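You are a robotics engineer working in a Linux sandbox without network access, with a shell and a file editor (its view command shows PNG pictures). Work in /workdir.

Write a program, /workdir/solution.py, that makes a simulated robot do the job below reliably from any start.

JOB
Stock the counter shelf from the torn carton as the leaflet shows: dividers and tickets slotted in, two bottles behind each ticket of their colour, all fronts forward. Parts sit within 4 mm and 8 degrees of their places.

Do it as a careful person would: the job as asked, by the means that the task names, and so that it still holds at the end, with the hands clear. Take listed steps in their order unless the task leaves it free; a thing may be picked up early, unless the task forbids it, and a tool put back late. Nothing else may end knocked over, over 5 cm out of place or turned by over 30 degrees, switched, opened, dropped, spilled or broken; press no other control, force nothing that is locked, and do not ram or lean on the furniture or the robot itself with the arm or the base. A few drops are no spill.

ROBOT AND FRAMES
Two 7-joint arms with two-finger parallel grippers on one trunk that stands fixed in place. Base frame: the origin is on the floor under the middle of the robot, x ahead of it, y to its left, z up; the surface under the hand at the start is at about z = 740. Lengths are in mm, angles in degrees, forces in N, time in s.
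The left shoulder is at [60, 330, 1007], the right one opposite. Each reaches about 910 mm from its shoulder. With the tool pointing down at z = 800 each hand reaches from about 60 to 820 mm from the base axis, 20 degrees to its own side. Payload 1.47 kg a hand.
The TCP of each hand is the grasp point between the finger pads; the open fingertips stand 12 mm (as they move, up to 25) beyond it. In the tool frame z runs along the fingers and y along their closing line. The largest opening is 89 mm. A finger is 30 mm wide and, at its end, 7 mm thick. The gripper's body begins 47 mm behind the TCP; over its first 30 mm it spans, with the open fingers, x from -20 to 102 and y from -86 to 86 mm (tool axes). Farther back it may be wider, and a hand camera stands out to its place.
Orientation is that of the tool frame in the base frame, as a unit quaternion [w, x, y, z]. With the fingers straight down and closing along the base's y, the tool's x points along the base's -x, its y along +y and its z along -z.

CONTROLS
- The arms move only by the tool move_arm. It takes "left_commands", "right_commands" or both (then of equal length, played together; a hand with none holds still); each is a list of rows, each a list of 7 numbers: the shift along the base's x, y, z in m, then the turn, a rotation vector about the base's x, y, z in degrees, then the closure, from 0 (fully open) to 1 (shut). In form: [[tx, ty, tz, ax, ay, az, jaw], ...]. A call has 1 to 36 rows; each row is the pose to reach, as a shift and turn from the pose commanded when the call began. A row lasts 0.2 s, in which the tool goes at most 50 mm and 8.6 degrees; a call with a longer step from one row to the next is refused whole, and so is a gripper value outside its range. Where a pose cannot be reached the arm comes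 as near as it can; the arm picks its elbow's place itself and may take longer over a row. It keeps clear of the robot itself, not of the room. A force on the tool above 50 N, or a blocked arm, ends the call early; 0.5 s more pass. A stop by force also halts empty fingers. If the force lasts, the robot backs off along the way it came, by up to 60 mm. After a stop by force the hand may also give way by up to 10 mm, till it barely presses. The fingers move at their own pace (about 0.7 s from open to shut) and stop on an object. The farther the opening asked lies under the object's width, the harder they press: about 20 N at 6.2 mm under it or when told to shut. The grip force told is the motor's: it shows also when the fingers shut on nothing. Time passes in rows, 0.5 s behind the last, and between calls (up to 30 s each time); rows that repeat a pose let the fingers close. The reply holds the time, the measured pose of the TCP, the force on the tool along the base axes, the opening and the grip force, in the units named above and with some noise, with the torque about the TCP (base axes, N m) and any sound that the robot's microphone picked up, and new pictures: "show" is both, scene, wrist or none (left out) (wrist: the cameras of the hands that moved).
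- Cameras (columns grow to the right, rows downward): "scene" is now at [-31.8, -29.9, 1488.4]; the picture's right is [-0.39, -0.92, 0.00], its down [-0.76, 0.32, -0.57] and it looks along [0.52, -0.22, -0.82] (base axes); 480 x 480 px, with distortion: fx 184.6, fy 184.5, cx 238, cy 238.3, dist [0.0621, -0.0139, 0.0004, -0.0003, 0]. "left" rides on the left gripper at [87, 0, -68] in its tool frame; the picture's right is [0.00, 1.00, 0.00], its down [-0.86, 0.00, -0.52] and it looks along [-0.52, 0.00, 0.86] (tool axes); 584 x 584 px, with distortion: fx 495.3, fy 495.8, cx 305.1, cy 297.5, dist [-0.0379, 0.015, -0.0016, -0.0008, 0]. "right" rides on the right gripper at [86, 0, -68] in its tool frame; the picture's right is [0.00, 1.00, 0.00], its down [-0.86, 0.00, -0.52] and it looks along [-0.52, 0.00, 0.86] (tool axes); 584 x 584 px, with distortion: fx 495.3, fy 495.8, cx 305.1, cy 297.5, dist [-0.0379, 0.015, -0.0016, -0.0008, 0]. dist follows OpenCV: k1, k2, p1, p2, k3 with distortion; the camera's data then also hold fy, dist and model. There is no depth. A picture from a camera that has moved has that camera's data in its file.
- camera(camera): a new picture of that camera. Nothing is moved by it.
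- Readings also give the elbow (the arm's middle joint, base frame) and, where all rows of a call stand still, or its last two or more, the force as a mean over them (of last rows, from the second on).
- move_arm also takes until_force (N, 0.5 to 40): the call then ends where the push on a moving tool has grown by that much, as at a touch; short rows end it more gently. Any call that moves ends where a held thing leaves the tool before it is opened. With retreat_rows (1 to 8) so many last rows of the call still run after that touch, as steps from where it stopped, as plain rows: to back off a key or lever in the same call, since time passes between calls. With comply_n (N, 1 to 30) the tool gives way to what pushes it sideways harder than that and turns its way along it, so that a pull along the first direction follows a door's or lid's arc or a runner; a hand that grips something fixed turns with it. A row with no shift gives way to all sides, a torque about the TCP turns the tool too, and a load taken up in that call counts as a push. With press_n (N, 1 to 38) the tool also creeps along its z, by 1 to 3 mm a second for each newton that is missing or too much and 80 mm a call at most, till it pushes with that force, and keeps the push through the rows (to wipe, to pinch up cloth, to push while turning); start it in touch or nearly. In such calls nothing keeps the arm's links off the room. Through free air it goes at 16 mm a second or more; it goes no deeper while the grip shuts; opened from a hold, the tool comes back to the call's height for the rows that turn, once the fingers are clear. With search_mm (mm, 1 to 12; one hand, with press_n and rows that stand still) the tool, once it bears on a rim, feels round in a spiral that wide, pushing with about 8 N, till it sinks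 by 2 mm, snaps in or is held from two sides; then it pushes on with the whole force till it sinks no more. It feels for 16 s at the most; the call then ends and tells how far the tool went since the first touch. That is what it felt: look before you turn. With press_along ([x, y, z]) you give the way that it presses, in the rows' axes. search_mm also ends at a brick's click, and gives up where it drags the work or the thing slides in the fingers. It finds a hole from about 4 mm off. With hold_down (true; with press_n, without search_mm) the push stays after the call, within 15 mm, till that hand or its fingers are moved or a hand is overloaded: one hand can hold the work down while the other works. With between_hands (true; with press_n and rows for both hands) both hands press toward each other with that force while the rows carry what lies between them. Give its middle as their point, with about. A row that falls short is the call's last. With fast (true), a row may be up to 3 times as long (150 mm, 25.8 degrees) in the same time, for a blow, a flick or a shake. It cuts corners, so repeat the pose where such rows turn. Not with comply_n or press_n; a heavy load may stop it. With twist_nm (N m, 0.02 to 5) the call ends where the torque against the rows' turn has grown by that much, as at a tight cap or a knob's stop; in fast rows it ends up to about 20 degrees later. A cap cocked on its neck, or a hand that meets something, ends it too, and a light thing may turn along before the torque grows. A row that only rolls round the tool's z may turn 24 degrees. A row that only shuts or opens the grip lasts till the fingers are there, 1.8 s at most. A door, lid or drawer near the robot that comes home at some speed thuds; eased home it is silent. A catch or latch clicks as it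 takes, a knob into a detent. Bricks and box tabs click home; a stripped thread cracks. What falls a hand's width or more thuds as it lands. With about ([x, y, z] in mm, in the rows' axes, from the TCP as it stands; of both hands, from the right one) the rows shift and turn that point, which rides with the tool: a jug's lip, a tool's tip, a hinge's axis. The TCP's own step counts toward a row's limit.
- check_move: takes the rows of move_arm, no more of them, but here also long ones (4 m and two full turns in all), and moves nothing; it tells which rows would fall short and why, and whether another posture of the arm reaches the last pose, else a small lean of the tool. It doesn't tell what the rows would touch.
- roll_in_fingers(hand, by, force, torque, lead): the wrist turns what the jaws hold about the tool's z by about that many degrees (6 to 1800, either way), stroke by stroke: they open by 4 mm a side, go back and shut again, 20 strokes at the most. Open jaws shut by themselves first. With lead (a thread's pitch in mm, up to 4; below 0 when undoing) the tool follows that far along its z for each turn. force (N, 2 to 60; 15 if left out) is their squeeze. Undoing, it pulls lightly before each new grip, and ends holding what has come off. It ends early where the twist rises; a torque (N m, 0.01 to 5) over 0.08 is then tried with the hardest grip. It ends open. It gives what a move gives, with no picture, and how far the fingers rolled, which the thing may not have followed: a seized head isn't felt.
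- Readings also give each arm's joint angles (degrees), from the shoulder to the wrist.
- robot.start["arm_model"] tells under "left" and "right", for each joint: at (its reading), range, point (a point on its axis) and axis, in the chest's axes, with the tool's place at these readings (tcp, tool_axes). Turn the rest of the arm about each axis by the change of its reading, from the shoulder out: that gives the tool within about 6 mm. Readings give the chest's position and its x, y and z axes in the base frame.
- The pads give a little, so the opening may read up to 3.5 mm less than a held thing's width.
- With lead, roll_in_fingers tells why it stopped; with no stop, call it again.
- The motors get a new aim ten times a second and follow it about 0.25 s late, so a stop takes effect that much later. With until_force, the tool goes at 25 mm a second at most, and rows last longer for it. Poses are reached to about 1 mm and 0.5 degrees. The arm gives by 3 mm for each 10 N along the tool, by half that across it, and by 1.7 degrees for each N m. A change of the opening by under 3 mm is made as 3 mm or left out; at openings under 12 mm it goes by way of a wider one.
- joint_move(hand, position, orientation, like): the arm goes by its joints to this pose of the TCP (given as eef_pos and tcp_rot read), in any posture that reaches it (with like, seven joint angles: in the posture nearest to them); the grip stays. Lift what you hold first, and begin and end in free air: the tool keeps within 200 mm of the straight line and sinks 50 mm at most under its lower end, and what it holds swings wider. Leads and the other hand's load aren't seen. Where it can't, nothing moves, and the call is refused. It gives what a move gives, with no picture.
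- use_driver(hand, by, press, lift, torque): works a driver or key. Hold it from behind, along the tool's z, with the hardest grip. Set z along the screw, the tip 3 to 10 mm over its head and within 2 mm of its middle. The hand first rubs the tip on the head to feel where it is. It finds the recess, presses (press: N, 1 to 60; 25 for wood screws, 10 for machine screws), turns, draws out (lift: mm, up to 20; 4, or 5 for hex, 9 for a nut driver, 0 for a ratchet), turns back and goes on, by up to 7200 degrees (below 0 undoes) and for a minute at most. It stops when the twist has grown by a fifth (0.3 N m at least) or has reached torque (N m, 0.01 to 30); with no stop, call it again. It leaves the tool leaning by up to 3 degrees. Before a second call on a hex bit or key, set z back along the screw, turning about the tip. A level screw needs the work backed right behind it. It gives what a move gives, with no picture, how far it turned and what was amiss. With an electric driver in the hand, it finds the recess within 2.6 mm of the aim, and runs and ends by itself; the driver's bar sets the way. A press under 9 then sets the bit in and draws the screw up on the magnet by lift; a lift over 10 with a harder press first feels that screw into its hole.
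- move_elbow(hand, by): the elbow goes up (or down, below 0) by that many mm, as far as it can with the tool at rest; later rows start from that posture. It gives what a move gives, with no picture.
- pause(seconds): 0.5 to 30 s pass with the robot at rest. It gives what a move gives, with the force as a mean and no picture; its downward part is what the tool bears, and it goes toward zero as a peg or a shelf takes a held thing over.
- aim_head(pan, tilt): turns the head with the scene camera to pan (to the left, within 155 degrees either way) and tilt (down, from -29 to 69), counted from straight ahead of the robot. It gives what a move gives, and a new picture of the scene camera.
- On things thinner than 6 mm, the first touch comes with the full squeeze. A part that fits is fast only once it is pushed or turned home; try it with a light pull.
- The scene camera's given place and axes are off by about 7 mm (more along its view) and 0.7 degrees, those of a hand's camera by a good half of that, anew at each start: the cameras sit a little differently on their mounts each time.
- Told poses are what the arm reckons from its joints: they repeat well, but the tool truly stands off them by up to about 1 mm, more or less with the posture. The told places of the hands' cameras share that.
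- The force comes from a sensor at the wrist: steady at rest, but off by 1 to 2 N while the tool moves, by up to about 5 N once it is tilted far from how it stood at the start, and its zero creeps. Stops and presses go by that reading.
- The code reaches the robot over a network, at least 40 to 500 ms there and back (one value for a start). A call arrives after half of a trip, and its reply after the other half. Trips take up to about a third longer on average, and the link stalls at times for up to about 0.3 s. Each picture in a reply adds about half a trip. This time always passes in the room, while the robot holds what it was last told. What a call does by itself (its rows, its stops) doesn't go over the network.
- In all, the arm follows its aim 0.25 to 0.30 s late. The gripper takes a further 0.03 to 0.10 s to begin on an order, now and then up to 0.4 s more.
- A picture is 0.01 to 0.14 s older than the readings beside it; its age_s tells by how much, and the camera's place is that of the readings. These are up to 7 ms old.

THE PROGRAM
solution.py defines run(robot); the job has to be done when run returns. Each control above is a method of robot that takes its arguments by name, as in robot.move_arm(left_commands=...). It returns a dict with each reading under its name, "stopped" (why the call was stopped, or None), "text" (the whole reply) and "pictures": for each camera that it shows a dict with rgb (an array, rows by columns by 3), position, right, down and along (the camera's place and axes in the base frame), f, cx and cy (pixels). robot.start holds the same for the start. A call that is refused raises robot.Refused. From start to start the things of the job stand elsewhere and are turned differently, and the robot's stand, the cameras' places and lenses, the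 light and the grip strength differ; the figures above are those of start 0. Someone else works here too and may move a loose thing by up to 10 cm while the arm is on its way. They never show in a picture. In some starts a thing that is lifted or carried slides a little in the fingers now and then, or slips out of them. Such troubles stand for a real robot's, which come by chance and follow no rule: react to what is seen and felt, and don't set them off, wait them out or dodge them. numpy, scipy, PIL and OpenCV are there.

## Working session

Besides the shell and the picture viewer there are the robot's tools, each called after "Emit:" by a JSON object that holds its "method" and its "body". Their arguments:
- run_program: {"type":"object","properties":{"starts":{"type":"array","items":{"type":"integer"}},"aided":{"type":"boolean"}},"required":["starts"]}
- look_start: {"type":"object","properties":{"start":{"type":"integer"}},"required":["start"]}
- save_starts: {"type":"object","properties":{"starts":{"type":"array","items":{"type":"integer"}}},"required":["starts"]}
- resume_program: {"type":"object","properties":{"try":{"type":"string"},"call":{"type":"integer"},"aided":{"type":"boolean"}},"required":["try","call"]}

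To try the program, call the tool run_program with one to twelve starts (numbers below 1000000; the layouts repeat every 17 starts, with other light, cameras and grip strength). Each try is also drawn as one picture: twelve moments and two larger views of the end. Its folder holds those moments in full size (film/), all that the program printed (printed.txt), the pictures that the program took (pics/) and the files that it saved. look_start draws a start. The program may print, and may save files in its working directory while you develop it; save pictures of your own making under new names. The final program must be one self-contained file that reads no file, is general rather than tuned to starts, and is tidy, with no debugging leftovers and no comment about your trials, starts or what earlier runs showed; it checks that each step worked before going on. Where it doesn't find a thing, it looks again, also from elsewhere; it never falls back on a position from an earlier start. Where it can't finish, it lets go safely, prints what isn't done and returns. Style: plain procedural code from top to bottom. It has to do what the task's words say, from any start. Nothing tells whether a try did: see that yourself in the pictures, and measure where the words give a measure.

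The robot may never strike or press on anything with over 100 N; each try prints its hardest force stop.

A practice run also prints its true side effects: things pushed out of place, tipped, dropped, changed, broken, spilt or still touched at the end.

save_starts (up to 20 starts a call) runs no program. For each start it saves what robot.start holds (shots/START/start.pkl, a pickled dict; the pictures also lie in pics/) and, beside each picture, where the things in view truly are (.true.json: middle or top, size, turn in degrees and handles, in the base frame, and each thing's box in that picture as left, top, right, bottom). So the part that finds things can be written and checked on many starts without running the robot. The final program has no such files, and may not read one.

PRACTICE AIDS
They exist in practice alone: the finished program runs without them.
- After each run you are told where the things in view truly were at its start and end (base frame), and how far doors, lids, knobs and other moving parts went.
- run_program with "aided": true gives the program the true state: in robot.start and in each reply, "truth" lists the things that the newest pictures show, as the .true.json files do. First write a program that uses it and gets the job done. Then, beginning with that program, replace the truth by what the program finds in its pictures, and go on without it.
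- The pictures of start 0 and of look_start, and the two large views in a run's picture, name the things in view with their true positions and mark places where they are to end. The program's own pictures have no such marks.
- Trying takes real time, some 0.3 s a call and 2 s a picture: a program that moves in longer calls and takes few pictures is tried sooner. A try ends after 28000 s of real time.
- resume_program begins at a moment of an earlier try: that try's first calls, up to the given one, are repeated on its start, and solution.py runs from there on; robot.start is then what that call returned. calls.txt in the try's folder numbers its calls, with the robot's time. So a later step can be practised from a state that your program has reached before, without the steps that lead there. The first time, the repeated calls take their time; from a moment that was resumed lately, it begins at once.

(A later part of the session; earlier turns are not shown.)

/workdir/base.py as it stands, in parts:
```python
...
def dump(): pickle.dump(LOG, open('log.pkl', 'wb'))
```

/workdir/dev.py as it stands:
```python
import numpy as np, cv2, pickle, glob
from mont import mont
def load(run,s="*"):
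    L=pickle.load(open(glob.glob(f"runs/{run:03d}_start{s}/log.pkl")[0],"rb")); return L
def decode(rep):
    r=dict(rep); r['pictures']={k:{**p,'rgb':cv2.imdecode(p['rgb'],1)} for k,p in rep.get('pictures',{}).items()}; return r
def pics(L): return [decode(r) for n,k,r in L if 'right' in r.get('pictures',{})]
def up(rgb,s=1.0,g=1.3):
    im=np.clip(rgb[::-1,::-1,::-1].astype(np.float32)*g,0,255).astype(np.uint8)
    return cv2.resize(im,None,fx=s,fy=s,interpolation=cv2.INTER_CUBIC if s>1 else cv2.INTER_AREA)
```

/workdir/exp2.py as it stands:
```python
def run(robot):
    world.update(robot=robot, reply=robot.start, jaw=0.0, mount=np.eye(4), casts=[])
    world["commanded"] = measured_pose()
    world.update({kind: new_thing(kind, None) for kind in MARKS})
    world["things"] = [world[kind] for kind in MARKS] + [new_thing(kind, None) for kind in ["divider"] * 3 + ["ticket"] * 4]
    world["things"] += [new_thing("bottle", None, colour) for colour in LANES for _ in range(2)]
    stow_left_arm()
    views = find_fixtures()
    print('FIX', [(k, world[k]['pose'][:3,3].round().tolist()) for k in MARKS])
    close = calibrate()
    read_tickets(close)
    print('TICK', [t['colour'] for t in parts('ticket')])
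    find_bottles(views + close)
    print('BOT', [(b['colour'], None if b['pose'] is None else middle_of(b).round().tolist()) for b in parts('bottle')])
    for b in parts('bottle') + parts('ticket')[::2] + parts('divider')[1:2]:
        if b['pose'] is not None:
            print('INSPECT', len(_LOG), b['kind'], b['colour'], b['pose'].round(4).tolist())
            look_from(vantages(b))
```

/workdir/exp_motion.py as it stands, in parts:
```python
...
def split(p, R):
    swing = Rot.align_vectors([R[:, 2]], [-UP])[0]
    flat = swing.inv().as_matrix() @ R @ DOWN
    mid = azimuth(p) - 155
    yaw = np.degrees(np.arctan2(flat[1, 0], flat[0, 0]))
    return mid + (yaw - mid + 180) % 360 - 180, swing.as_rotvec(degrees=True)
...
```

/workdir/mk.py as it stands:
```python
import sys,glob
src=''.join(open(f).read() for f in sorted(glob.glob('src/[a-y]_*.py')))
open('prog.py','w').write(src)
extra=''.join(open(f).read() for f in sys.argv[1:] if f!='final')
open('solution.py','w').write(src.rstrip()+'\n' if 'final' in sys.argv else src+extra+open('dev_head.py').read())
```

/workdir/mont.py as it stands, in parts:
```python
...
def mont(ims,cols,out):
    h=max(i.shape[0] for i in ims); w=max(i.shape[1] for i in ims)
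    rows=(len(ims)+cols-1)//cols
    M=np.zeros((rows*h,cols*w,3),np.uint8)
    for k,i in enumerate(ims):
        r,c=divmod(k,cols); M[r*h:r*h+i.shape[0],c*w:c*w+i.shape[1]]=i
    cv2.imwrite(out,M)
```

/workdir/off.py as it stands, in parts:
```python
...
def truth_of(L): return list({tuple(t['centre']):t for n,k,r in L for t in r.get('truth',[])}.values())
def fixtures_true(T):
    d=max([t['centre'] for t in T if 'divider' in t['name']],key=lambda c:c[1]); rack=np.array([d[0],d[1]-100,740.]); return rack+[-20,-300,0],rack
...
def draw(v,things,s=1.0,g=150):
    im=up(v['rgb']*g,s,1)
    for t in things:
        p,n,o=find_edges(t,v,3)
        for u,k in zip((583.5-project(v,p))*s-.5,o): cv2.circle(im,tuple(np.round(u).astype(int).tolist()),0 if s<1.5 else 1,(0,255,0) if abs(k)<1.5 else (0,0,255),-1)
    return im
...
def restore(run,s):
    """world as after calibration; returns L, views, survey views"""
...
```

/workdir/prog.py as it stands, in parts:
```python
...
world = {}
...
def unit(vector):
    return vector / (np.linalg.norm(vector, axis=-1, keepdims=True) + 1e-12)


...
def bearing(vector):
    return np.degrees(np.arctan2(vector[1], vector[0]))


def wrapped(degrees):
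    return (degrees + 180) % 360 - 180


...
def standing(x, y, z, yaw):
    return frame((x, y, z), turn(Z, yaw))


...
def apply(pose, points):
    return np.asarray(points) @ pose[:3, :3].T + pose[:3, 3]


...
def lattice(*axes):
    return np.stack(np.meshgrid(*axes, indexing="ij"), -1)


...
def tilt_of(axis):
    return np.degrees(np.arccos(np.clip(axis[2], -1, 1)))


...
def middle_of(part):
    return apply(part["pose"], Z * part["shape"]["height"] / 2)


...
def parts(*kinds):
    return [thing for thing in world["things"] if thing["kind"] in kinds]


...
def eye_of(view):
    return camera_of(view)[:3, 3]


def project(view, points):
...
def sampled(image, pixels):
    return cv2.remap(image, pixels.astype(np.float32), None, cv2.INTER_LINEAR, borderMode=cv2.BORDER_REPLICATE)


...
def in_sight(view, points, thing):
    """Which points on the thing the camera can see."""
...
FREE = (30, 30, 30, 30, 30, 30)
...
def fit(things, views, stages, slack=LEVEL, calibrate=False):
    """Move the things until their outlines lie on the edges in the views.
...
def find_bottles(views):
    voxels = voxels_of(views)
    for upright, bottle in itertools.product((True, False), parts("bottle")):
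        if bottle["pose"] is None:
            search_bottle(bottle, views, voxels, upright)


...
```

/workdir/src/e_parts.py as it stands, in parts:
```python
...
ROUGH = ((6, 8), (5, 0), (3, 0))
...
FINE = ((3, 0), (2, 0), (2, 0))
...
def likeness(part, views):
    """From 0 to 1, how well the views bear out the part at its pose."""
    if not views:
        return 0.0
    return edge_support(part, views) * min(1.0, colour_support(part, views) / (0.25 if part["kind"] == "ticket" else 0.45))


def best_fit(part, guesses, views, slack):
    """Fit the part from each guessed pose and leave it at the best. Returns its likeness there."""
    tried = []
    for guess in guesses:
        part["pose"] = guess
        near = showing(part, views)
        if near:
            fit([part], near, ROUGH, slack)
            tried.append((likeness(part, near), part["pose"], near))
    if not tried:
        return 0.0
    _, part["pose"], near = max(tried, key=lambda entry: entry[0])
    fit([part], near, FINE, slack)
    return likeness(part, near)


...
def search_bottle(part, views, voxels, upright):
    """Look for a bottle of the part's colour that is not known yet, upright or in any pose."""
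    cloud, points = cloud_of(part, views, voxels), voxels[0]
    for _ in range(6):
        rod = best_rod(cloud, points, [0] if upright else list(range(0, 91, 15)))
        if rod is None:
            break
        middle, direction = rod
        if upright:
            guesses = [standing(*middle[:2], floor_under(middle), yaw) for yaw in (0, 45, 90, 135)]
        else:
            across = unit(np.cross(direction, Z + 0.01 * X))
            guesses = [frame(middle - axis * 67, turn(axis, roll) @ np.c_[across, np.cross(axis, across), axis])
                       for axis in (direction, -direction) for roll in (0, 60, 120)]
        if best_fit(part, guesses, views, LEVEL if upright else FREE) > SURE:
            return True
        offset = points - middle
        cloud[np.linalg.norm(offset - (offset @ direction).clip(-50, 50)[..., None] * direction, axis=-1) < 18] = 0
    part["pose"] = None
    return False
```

View /workdir/v/a.png

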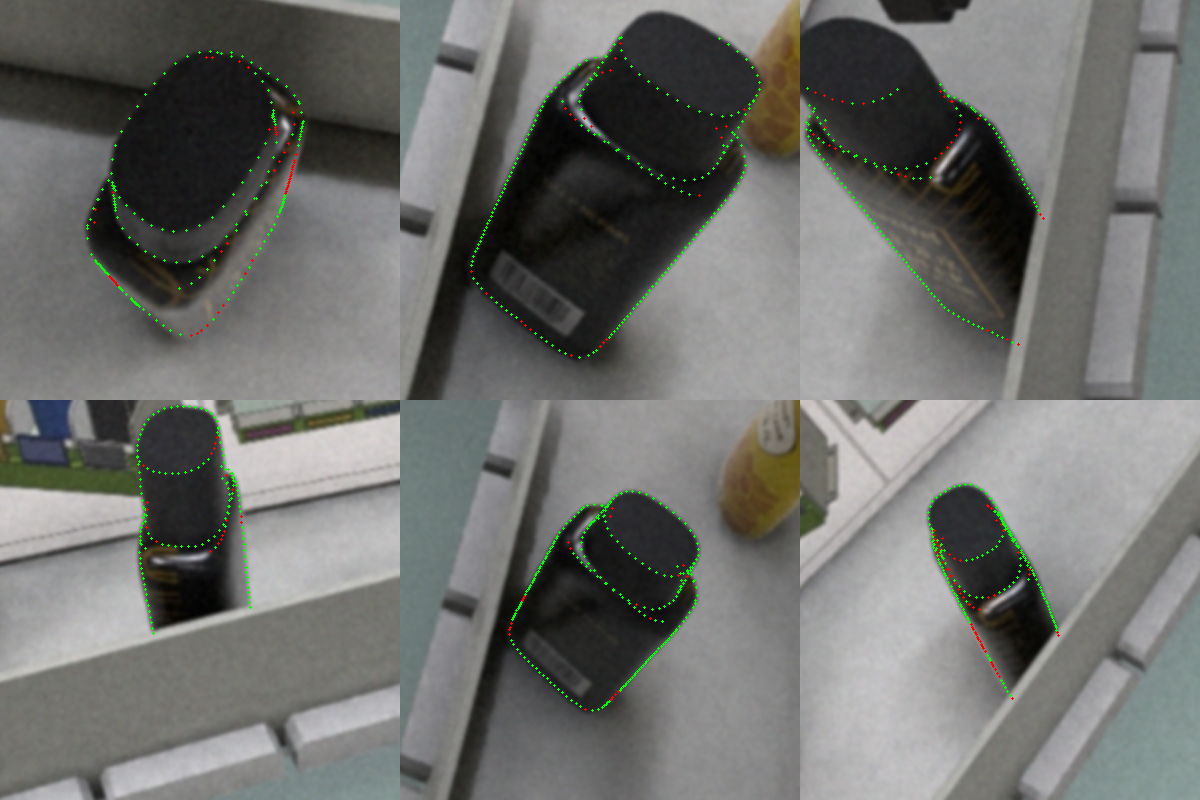

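```bash
cd /workdir && python3 - <<'E'
def sub(f,a,b,n=1):
    s=open(f).read(); assert a in s,(f,a); open(f,'w').write(s.replace(a,b) if n==0 else s.replace(a,b,n))
sub('src/e_parts.py','fit([part], near, FINE, slack)','fit([part], near, ROUGH + FINE, slack)')
sub('src/e_parts.py','for yaw in (0, 45, 90, 135)]','for yaw in range(0, 180, 30)]')
sub('src/e_parts.py','(0.25 if part["kind"] == "ticket" else 0.45)','0.25')
E
python3 mk.py exp2.py; cat > t4.py <<'E'
from off import *
import re,ast,pickle
D=[]
for run,s in [(10,7)]+[(11,s) for s in (0,4,9,15,16,11)]:
    L,V=restore(run,s); T=truth_of(L); sh,rk=fixtures_true(T); off=world['shelf']['pose'][:3,3]-sh
    t0=time.time(); find_bottles(V[:22]); print(s,'missing',[b['colour'] for b in parts('bottle') if b['pose'] is None],round(time.time()-t0))
    o=[]
    for l in open(f'runs/{run:03d}_start{s}/printed.txt'):
        if l.startswith('INSPECT'):
            _,i,kind,col,P=l.split(' ',4); P=np.array(ast.literal_eval(P)); N=[v for v in V if v['i']>=int(i)][:2]
            b=min([b for b in parts(kind) if b['pose'] is not None],key=lambda b:np.linalg.norm(b['pose'][:3,3]-P[:3,3]))
            k=best_fit(b,[b['pose']],N,FREE); m=middle_of(b)-off; t=min(T,key=lambda t:np.linalg.norm(m-t['centre']))
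            ty=t['yaw']+(90 if kind=='divider' else 0); dy=wrapped(bearing(b['pose'][:3,0])-ty)
            if abs(dy)>90: b['pose']=b['pose']@standing(0,0,0,180); dy=wrapped(dy+180)
            o.append(f"{kind[0]}{col[:3]} {k:.2f} {np.round(m-t['centre'],1).tolist()} y{dy:.0f} t{tilt_of(b['pose'][:3,2]):.1f}")
            faces=[]
            for side in (-1,1):
                H=b['shape']['height']; g=lattice(np.arange(H,0,-1.),np.arange(-26,27,1.)*-side)
                M=b['shape']['mesh']; ring=M[:,:,:]
                zz,xx=g[...,0],g[...,1]
                w=np.interp(zz,M[1:-1,0,2],M[1:-1,0,0]); d=np.interp(zz,M[1:-1,10,2],M[1:-1,10,1])
                yy=side*d*(1-np.minimum(abs(xx)/w,1)**2.6)**(1/2.6) if kind=='bottle' else side*2+0*zz
                Pw=apply(b['pose'],np.stack([xx,yy,zz],-1)); n=b['pose'][:3,1]*side
                v=max(N,key=lambda v:unit(eye_of(v)-middle_of(b))@n); c=unit(eye_of(v)-middle_of(b))@n
                im=sampled(v['rgb'],project(v,Pw)); vis=in_sight(v,Pw.reshape(-1,3),b).reshape(zz.shape)&(abs(xx)<w)
                faces.append((im,vis,c))
            D.append((s,kind,b['colour'],faces))
    print('  ',' | '.join(o))
pickle.dump(D,open('faces.pkl','wb'))
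E
python3 t4.py; python3 - <<'E'
import pickle,numpy as np,cv2
D=pickle.load(open('/workdir/faces.pkl','rb')); rows=[]
for col in ('pink','yellow','blue','black'):
    r=[]
    for s,k,c,F in D:
        if k=='bottle' and c==col:
            for im,vis,cs in F:
                a=np.clip(im[...,::-1]*(260 if col=='black' else 170),0,255).astype(np.uint8)*vis[...,None]; a=np.ascontiguousarray(a); cv2.putText(a,f'{cs:.1f}',(0,12),0,.4,(0,255,0)); r.append(a)
    r=np.hstack(r); rows.append(np.pad(r,((0,0),(0,28*53-r.shape[1]),(0,0))))
r=np.hstack([np.clip(im[...,::-1]*200,0,255).astype(np.uint8)*vis[...,None] for s,k,c,F in D if k=='ticket' for im,vis,cs in F]); rows.append(r)
cv2.imwrite('/workdir/v/a.png',np.vstack(rows))
E
```

```text
7 missing [] 15
   bpin 0.88 [-0.3, 0.4, 0.7] y-1 t0.6 | bpin 0.87 [-0.2, 0.1, 0.9] y1 t0.7 | byel 0.91 [-0.4, 0.2, 0.4] y1 t0.3 | byel 0.88 [-0.6, -0.6, 0.7] y1 t0.1 | bblu 0.89 [-0.2, 0.8, 0.7] y-0 t0.5 | bblu 0.88 [0.1, -0.6, 0.8] y0 t0.4 | tblu 0.86 [5.2, -0.3, 3.2] y-0 t6.9 | tbla 0.09 [2.9, -0.2, 0.4] y-0 t8.3 | dNon 0.95 [0.5, -0.4, 0.2] y-0 t0.2
0 missing [] 13
   bpin 0.88 [-0.3, 0.5, 0.9] y2 t0.3 | bpin 0.84 [0.4, 0.5, 1.1] y4 t0.6 | byel 0.86 [0.2, 0.2, 0.7] y-4 t0.0 | byel 0.91 [-0.6, 0.0, 0.7] y2 t0.3 | bblu 0.88 [0.8, 0.3, 0.9] y2 t0.4 | bblu 0.79 [-0.2, 0.2, 1.1] y-2 t0.2 | bbla 0.87 [-0.2, 0.2, 0.1] y-0 t0.5 | tblu 0.80 [5.0, 0.1, 3.0] y0 t6.3 | tbla 0.64 [-0.9, 0.3, -1.8] y0 t1.4 | dNon 0.96 [-0.3, 0.2, 0.3] y0 t0.0
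4 missing [] 13
   bpin 0.79 [-0.1, 0.4, 1.1] y1 t0.4 | bpin 0.89 [-0.3, -0.0, 0.5] y-0 t0.1 | byel 0.84 [0.1, 0.1, 0.8] y2 t0.1 | byel 0.84 [0.0, 0.3, 0.6] y1 t0.3 | bblu 0.85 [0.8, -0.7, 0.6] y1 t0.7 | bblu 0.79 [0.5, 0.4, 0.7] y-1 t0.4 | bbla 0.87 [0.6, 0.4, -0.4] y-2 t0.2 | bbla 0.87 [0.2, 0.0, -0.1] y-1 t0.2 | tblu 0.90 [3.0, 0.2, 0.4] y0 t6.9 | tbla 0.63 [0.2, 0.5, -2.3] y0 t4.7 | dNon 0.96 [-0.1, 0.6, 0.2] y-0 t0.4
9 missing [] 15
   bpin 0.80 [0.3, 0.8, 0.4] y2 t0.6 | bpin 0.88 [0.6, -0.4, 0.9] y-1 t0.5 | byel 0.91 [-0.2, -0.3, 0.7] y-2 t0.2 | byel 0.89 [-0.4, -0.2, 0.3] y0 t0.1 | bblu 0.88 [-0.5, -0.3, 0.3] y-1 t0.2 | bblu 0.89 [-0.3, 0.2, 0.5] y4 t0.2 | bbla 0.88 [-0.4, 0.2, -0.0] y1 t0.4 | tblu 0.92 [0.1, -0.2, 1.4] y0 t2.9 | tbla 0.38 [0.9, 0.2, -0.1] y0 t4.1 | dNon 0.96 [-0.4, 0.0, -0.0] y0 t0.1
15 missing [] 15
   bpin 0.88 [-0.2, 0.7, 1.4] y-0 t0.2 | bpin 0.91 [-1.7, -0.4, 0.6] y0 t0.5 | byel 0.90 [0.0, 1.1, 0.2] y0 t0.4 | byel 0.92 [-0.6, 0.0, -0.2] y-0 t0.3 | bblu 0.90 [0.1, 0.3, 0.8] y1 t0.2 | bblu 0.88 [-0.3, 0.1, 0.5] y-1 t0.3 | bbla 0.81 [-1.4, -0.2, 0.2] y0 t0.7 | bbla 0.83 [0.2, 0.2, 0.0] y-2 t0.5 | tblu 0.91 [3.6, -0.1, 0.3] y2 t7.2 | tbla 0.64 [0.9, -0.2, -0.6] y-0 t2.7 | dNon 0.92 [0.5, -0.5, -0.5] y-0 t0.8
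16 missing [] 16
   bpin 0.89 [-0.1, -0.3, 0.5] y-0 t0.0 | bpin 0.86 [-0.4, 0.1, 0.7] y1 t0.1 | byel 0.90 [-0.6, -0.3, 0.6] y-1 t0.0 | byel 0.85 [0.0, -0.5, 0.8] y-1 t0.3 | bblu 0.90 [-0.5, -0.2, 0.7] y3 t0.6 | bblu 0.89 [-1.1, -0.0, 0.8] y2 t0.7 | bbla 0.83 [0.1, 0.0, 0.2] y-1 t0.7 | bbla 0.89 [0.0, 0.2, 0.1] y-1 t0.3 | tblu 0.68 [4.1, 0.4, 2.4] y-0 t3.8 | tbla 0.24 [1.7, 0.1, -0.1] y0 t5.6 | dNon 0.96 [-0.0, 0.1, 0.0] y-0 t0.2
11 missing [] 15
   bpin 0.92 [-0.2, 0.6, 0.7] y-1 t0.1 | bpin 0.90 [-0.3, 0.8, 0.5] y-0 t0.4 | byel 0.93 [0.5, -0.1, 0.6] y-0 t0.1 | byel 0.91 [-0.4, 0.1, 0.4] y0 t0.1 | bblu 0.87 [-0.1, 1.0, 0.6] y-0 t0.5 | bblu 0.89 [-0.5, -0.2, 1.1] y-0 t0.5 | bbla 0.84 [-0.1, 0.1, 0.6] y1 t0.3 | bbla 0.87 [0.5, -1.2, 0.4] y0 t0.5 | tblu 0.92 [3.1, -0.3, 0.3] y-0 t7.4 | tbla 0.26 [1.2, -0.3, -0.2] y0 t4.2 | dNon 0.95 [-0.1, -0.1, 0.2] y0 t0.7
```

View /workdir/v/a.png

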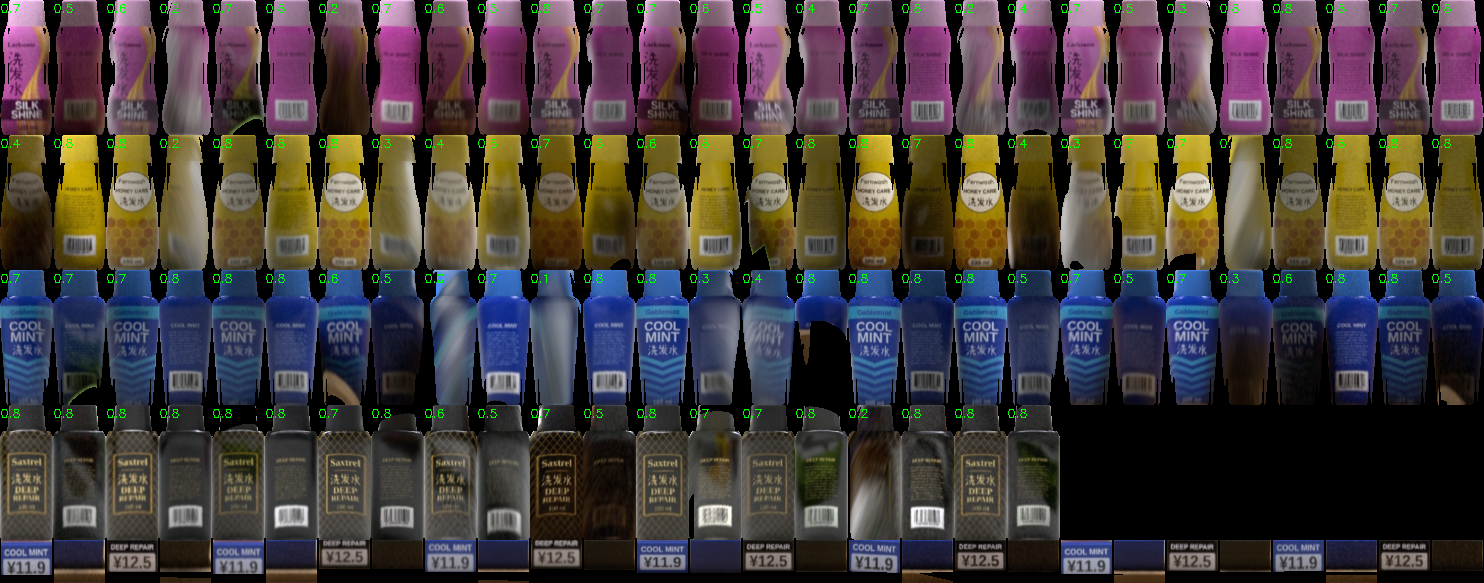

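```bash
cd /workdir && python3 - <<'E'
from off import *
import ast
ims=[]
for run,s in [(10,7),(11,16)]:
    L,V=restore(run,s)
    for l in open(f'runs/{run:03d}_start{s}/printed.txt'):
        if l.startswith('INSPECT') and 'ticket' in l:
            _,i,kind,col,P=l.split(' ',4); N=[v for v in V if v['i']>=int(i)][:2]
            b=[t for t in parts('ticket') if t['colour']==col][0]
            for v in N:
                im=draw(v,[b],3.0,200); u=np.clip(((583-project(v,middle_of(b)))*3).astype(int),170,1580); ims.append(im[u[1]-150:u[1]+150,u[0]-170:u[0]+170])
mont(ims,4,'v/a.png')
E
python3 - <<'E'
import pickle,numpy as np,cv2
D=pickle.load(open('/workdir/faces.pkl','rb'))
for col in ('pink','yellow','blue','black'):
  for side in (0,1):
    o=[]
    for s,k,c,F in D:
        if k=='bottle' and c==col:
            im,vis,cs=F[side]; t=np.sqrt(im+0.05); d=cv2.GaussianBlur(t,(0,0),.7)-cv2.GaussianBlur(t,(0,0),2.5); e=np.linalg.norm(d,axis=2)/np.linalg.norm(t,axis=2)
            m=cv2.erode(vis.astype(np.uint8),np.ones((7,7)))>0; m[:135-95]=0; m[135-42:]=0; m[:,:26-14]=0; m[:,26+15:]=0
            o.append((round(cs,1),int(1000*np.median(e[m])) if m.sum()>100 else -1))
    print(col,'front' if side==0 else 'back ',' '.join(f'{a}:{b}' for a,b in sorted(o)))
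E
```

```text
pink front 0.2:9 0.2:15 0.3:8 0.5:14 0.6:20 0.6:23 0.7:21 0.7:21 0.7:22 0.7:23 0.7:26 0.7:27 0.8:21 0.8:23
pink back  0.2:7 0.4:5 0.4:10 0.5:5 0.5:5 0.5:11 0.6:7 0.7:7 0.7:7 0.8:5 0.8:7 0.8:7 0.8:7 0.8:8
yellow front 0.3:8 0.4:14 0.4:25 0.6:28 0.7:28 0.7:37 0.7:37 0.8:24 0.8:29 0.8:31 0.8:32 0.8:33 0.8:40 0.8:40
yellow back  0.1:6 0.2:4 0.3:6 0.4:14 0.5:13 0.6:14 0.7:19 0.7:19 0.8:10 0.8:11 0.8:12 0.8:13 0.8:14 0.8:17
blue front 0.0:9 0.1:7 0.4:20 0.6:53 0.6:54 0.7:54 0.7:60 0.7:66 0.7:66 0.8:42 0.8:62 0.8:62 0.8:62 0.8:64
blue back  0.3:4 0.3:10 0.5:8 0.5:9 0.5:18 0.5:26 0.7:18 0.7:18 0.8:9 0.8:12 0.8:13 0.8:13 0.8:14 0.8:19
black front 0.2:21 0.6:47 0.7:39 0.7:54 0.7:103 0.8:50 0.8:52 0.8:52 0.8:53 0.8:55
black back  0.5:10 0.5:28 0.7:17 0.8:10 0.8:11 0.8:13 0.8:25 0.8:27 0.8:29 0.8:32
```

View /workdir/v/a.png

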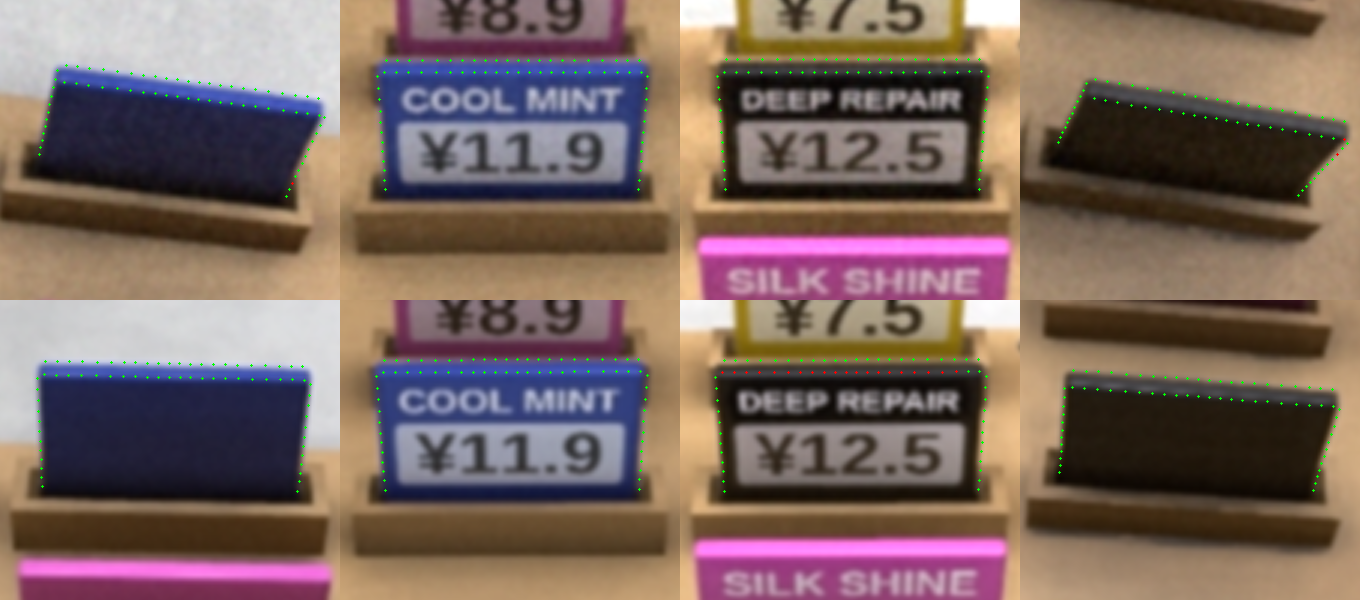

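```bash
cd /workdir && python3 - <<'E'
import pickle,numpy as np,cv2,itertools
D=pickle.load(open('/workdir/faces.pkl','rb'))
def meas(im,vis,s1,s2,z0,z1,hw,pc,off):
    t=np.log(im+off); d=cv2.GaussianBlur(t,(0,0),s1)-cv2.GaussianBlur(t,(0,0),s2); e=np.linalg.norm(d,axis=2)
    m=cv2.erode(vis.astype(np.uint8),np.ones((7,7)))>0; m[:135-z1]=0; m[135-z0:]=0; m[:,:26-hw]=0; m[:,27+hw:]=0
    return np.percentile(e[m],pc) if m.sum()>150 else None
R=[]
for P in itertools.product((.7,1.,1.4),(2.,3.),(40,45),(72,95),(12,16),(40,60,80),(.05,.2,.5)):
    g=[]
    for col in ('pink','yellow','blue','black'):
        v=[[x for x in (meas(*F[sd][:2],*P) for s,k,c,F in D if k=='bottle' and c==col and F[sd][2]>.45) if x] for sd in (0,1)]
        g.append((min(v[0])/max(v[1]),np.sqrt(np.median(v[0])*np.median(v[1])),np.median(v[0])/np.median(v[1]),max(v[1]),min(v[0])))
    R.append((min(x[0] for x in g),P,np.round(g,3).tolist()))
for r in sorted(R,reverse=True)[:5]: print(r)
im=[F[0][0] for s,k,c,F in D if k=='ticket' and c=='blue' and s==9][0]; print(im[:,20:32,0].mean(1).round(2)); print(im[18:32,:,0].mean(0).round(2))
E
```

```text
(np.float32(1.998749), (1.0, 2.0, 45, 72, 12, 80, 0.5), [[2.234999895095825, 0.02199999988079071, 3.4860000610351562, 0.01600000075995922, 0.03500000014901161], [1.9989999532699585, 0.035999998450279236, 4.525000095367432, 0.024000000208616257, 0.04800000041723251], [2.124000072479248, 0.04699999839067459, 6.284999847412109, 0.032999999821186066, 0.07000000029802322], [2.3289999961853027, 0.03999999910593033, 5.290999889373779, 0.02800000086426735, 0.06499999761581421]])
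(np.float32(1.9011992), (0.7, 2.0, 45, 72, 12, 80, 0.5), [[2.24399995803833, 0.03099999949336052, 3.25600004196167, 0.020999999716877937, 0.04699999839067459], [1.9010000228881836, 0.04899999871850014, 3.9700000286102295, 0.032999999821186066, 0.06400000303983688], [2.1559998989105225, 0.0689999982714653, 6.071000099182129, 0.04699999839067459, 0.10000000149011612], [2.0789999961853027, 0.054999999701976776, 5.139999866485596, 0.0430000014603138, 0.08900000154972076]])
(np.float32(1.8925933), (1.4, 2.0, 45, 72, 12, 80, 0.5), [[2.305999994277954, 0.012000000104308128, 3.6389999389648438, 0.008999999612569809, 0.019999999552965164], [1.8930000066757202, 0.020999999716877937, 4.5970001220703125, 0.014999999664723873, 0.027000000700354576], [2.049999952316284, 0.02500000037252903, 6.689000129699707, 0.017000000923871994, 0.03500000014901161], [2.3559999465942383, 0.02199999988079071, 5.309000015258789, 0.014999999664723873, 0.03500000014901161]])
(np.float32(1.832063), (1.0, 2.0, 40, 72, 12, 80, 0.5), [[2.384999990463257, 0.023000000044703484, 3.5230000019073486, 0.014999999664723873, 0.03700000047683716], [1.8600000143051147, 0.03500000014901161, 4.039999961853027, 0.024000000208616257, 0.04500000178813934], [1.8320000171661377, 0.04600000008940697, 5.696000099182129, 0.03500000014901161, 0.06400000303983688], [2.263000011444092, 0.04100000113248825, 5.297999858856201, 0.028999999165534973, 0.06599999964237213]])
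(np.float32(1.7715061), (1.4, 2.0, 40, 72, 12, 80, 0.5), [[2.4119999408721924, 0.012000000104308128, 3.6710000038146973, 0.008999999612569809, 0.020999999716877937], [1.7730000019073486, 0.019999999552965164, 4.23199987411499, 0.014999999664723873, 0.026000000536441803], [1.7719999551773071, 0.02500000037252903, 5.679999828338623, 0.01899999938905239, 0.032999999821186066], [2.36899995803833, 0.02199999988079071, 5.249000072479248, 0.014999999664723873, 0.035999998450279236]])
[0.38 0.28 0.3  0.24 0.21 0.24 0.34 0.46 0.48 0.47 0.49 0.45 0.3  0.26
 0.42 0.69 0.74 0.63 0.52 0.53 0.57 0.58 0.58 0.57 0.55 0.45 0.38 0.56
 0.61 0.44 0.2  0.09 0.08 0.12 0.31 0.57 0.64 0.59 0.51 0.48 0.47 0.46
 0.45]
[0.55 0.25 0.18 0.27 0.52 0.6  0.6  0.6  0.55 0.46 0.4  0.38 0.37 0.41
 0.47 0.56 0.59 0.53 0.52 0.42 0.29 0.4  0.55 0.57 0.59 0.55 0.52 0.48
 0.33 0.33 0.51 0.57 0.59 0.58 0.55 0.55 0.59 0.54 0.39 0.37 0.46 0.47
 0.38 0.33 0.46 0.59 0.6  0.6  0.57 0.35 0.2  0.22 0.45]
```

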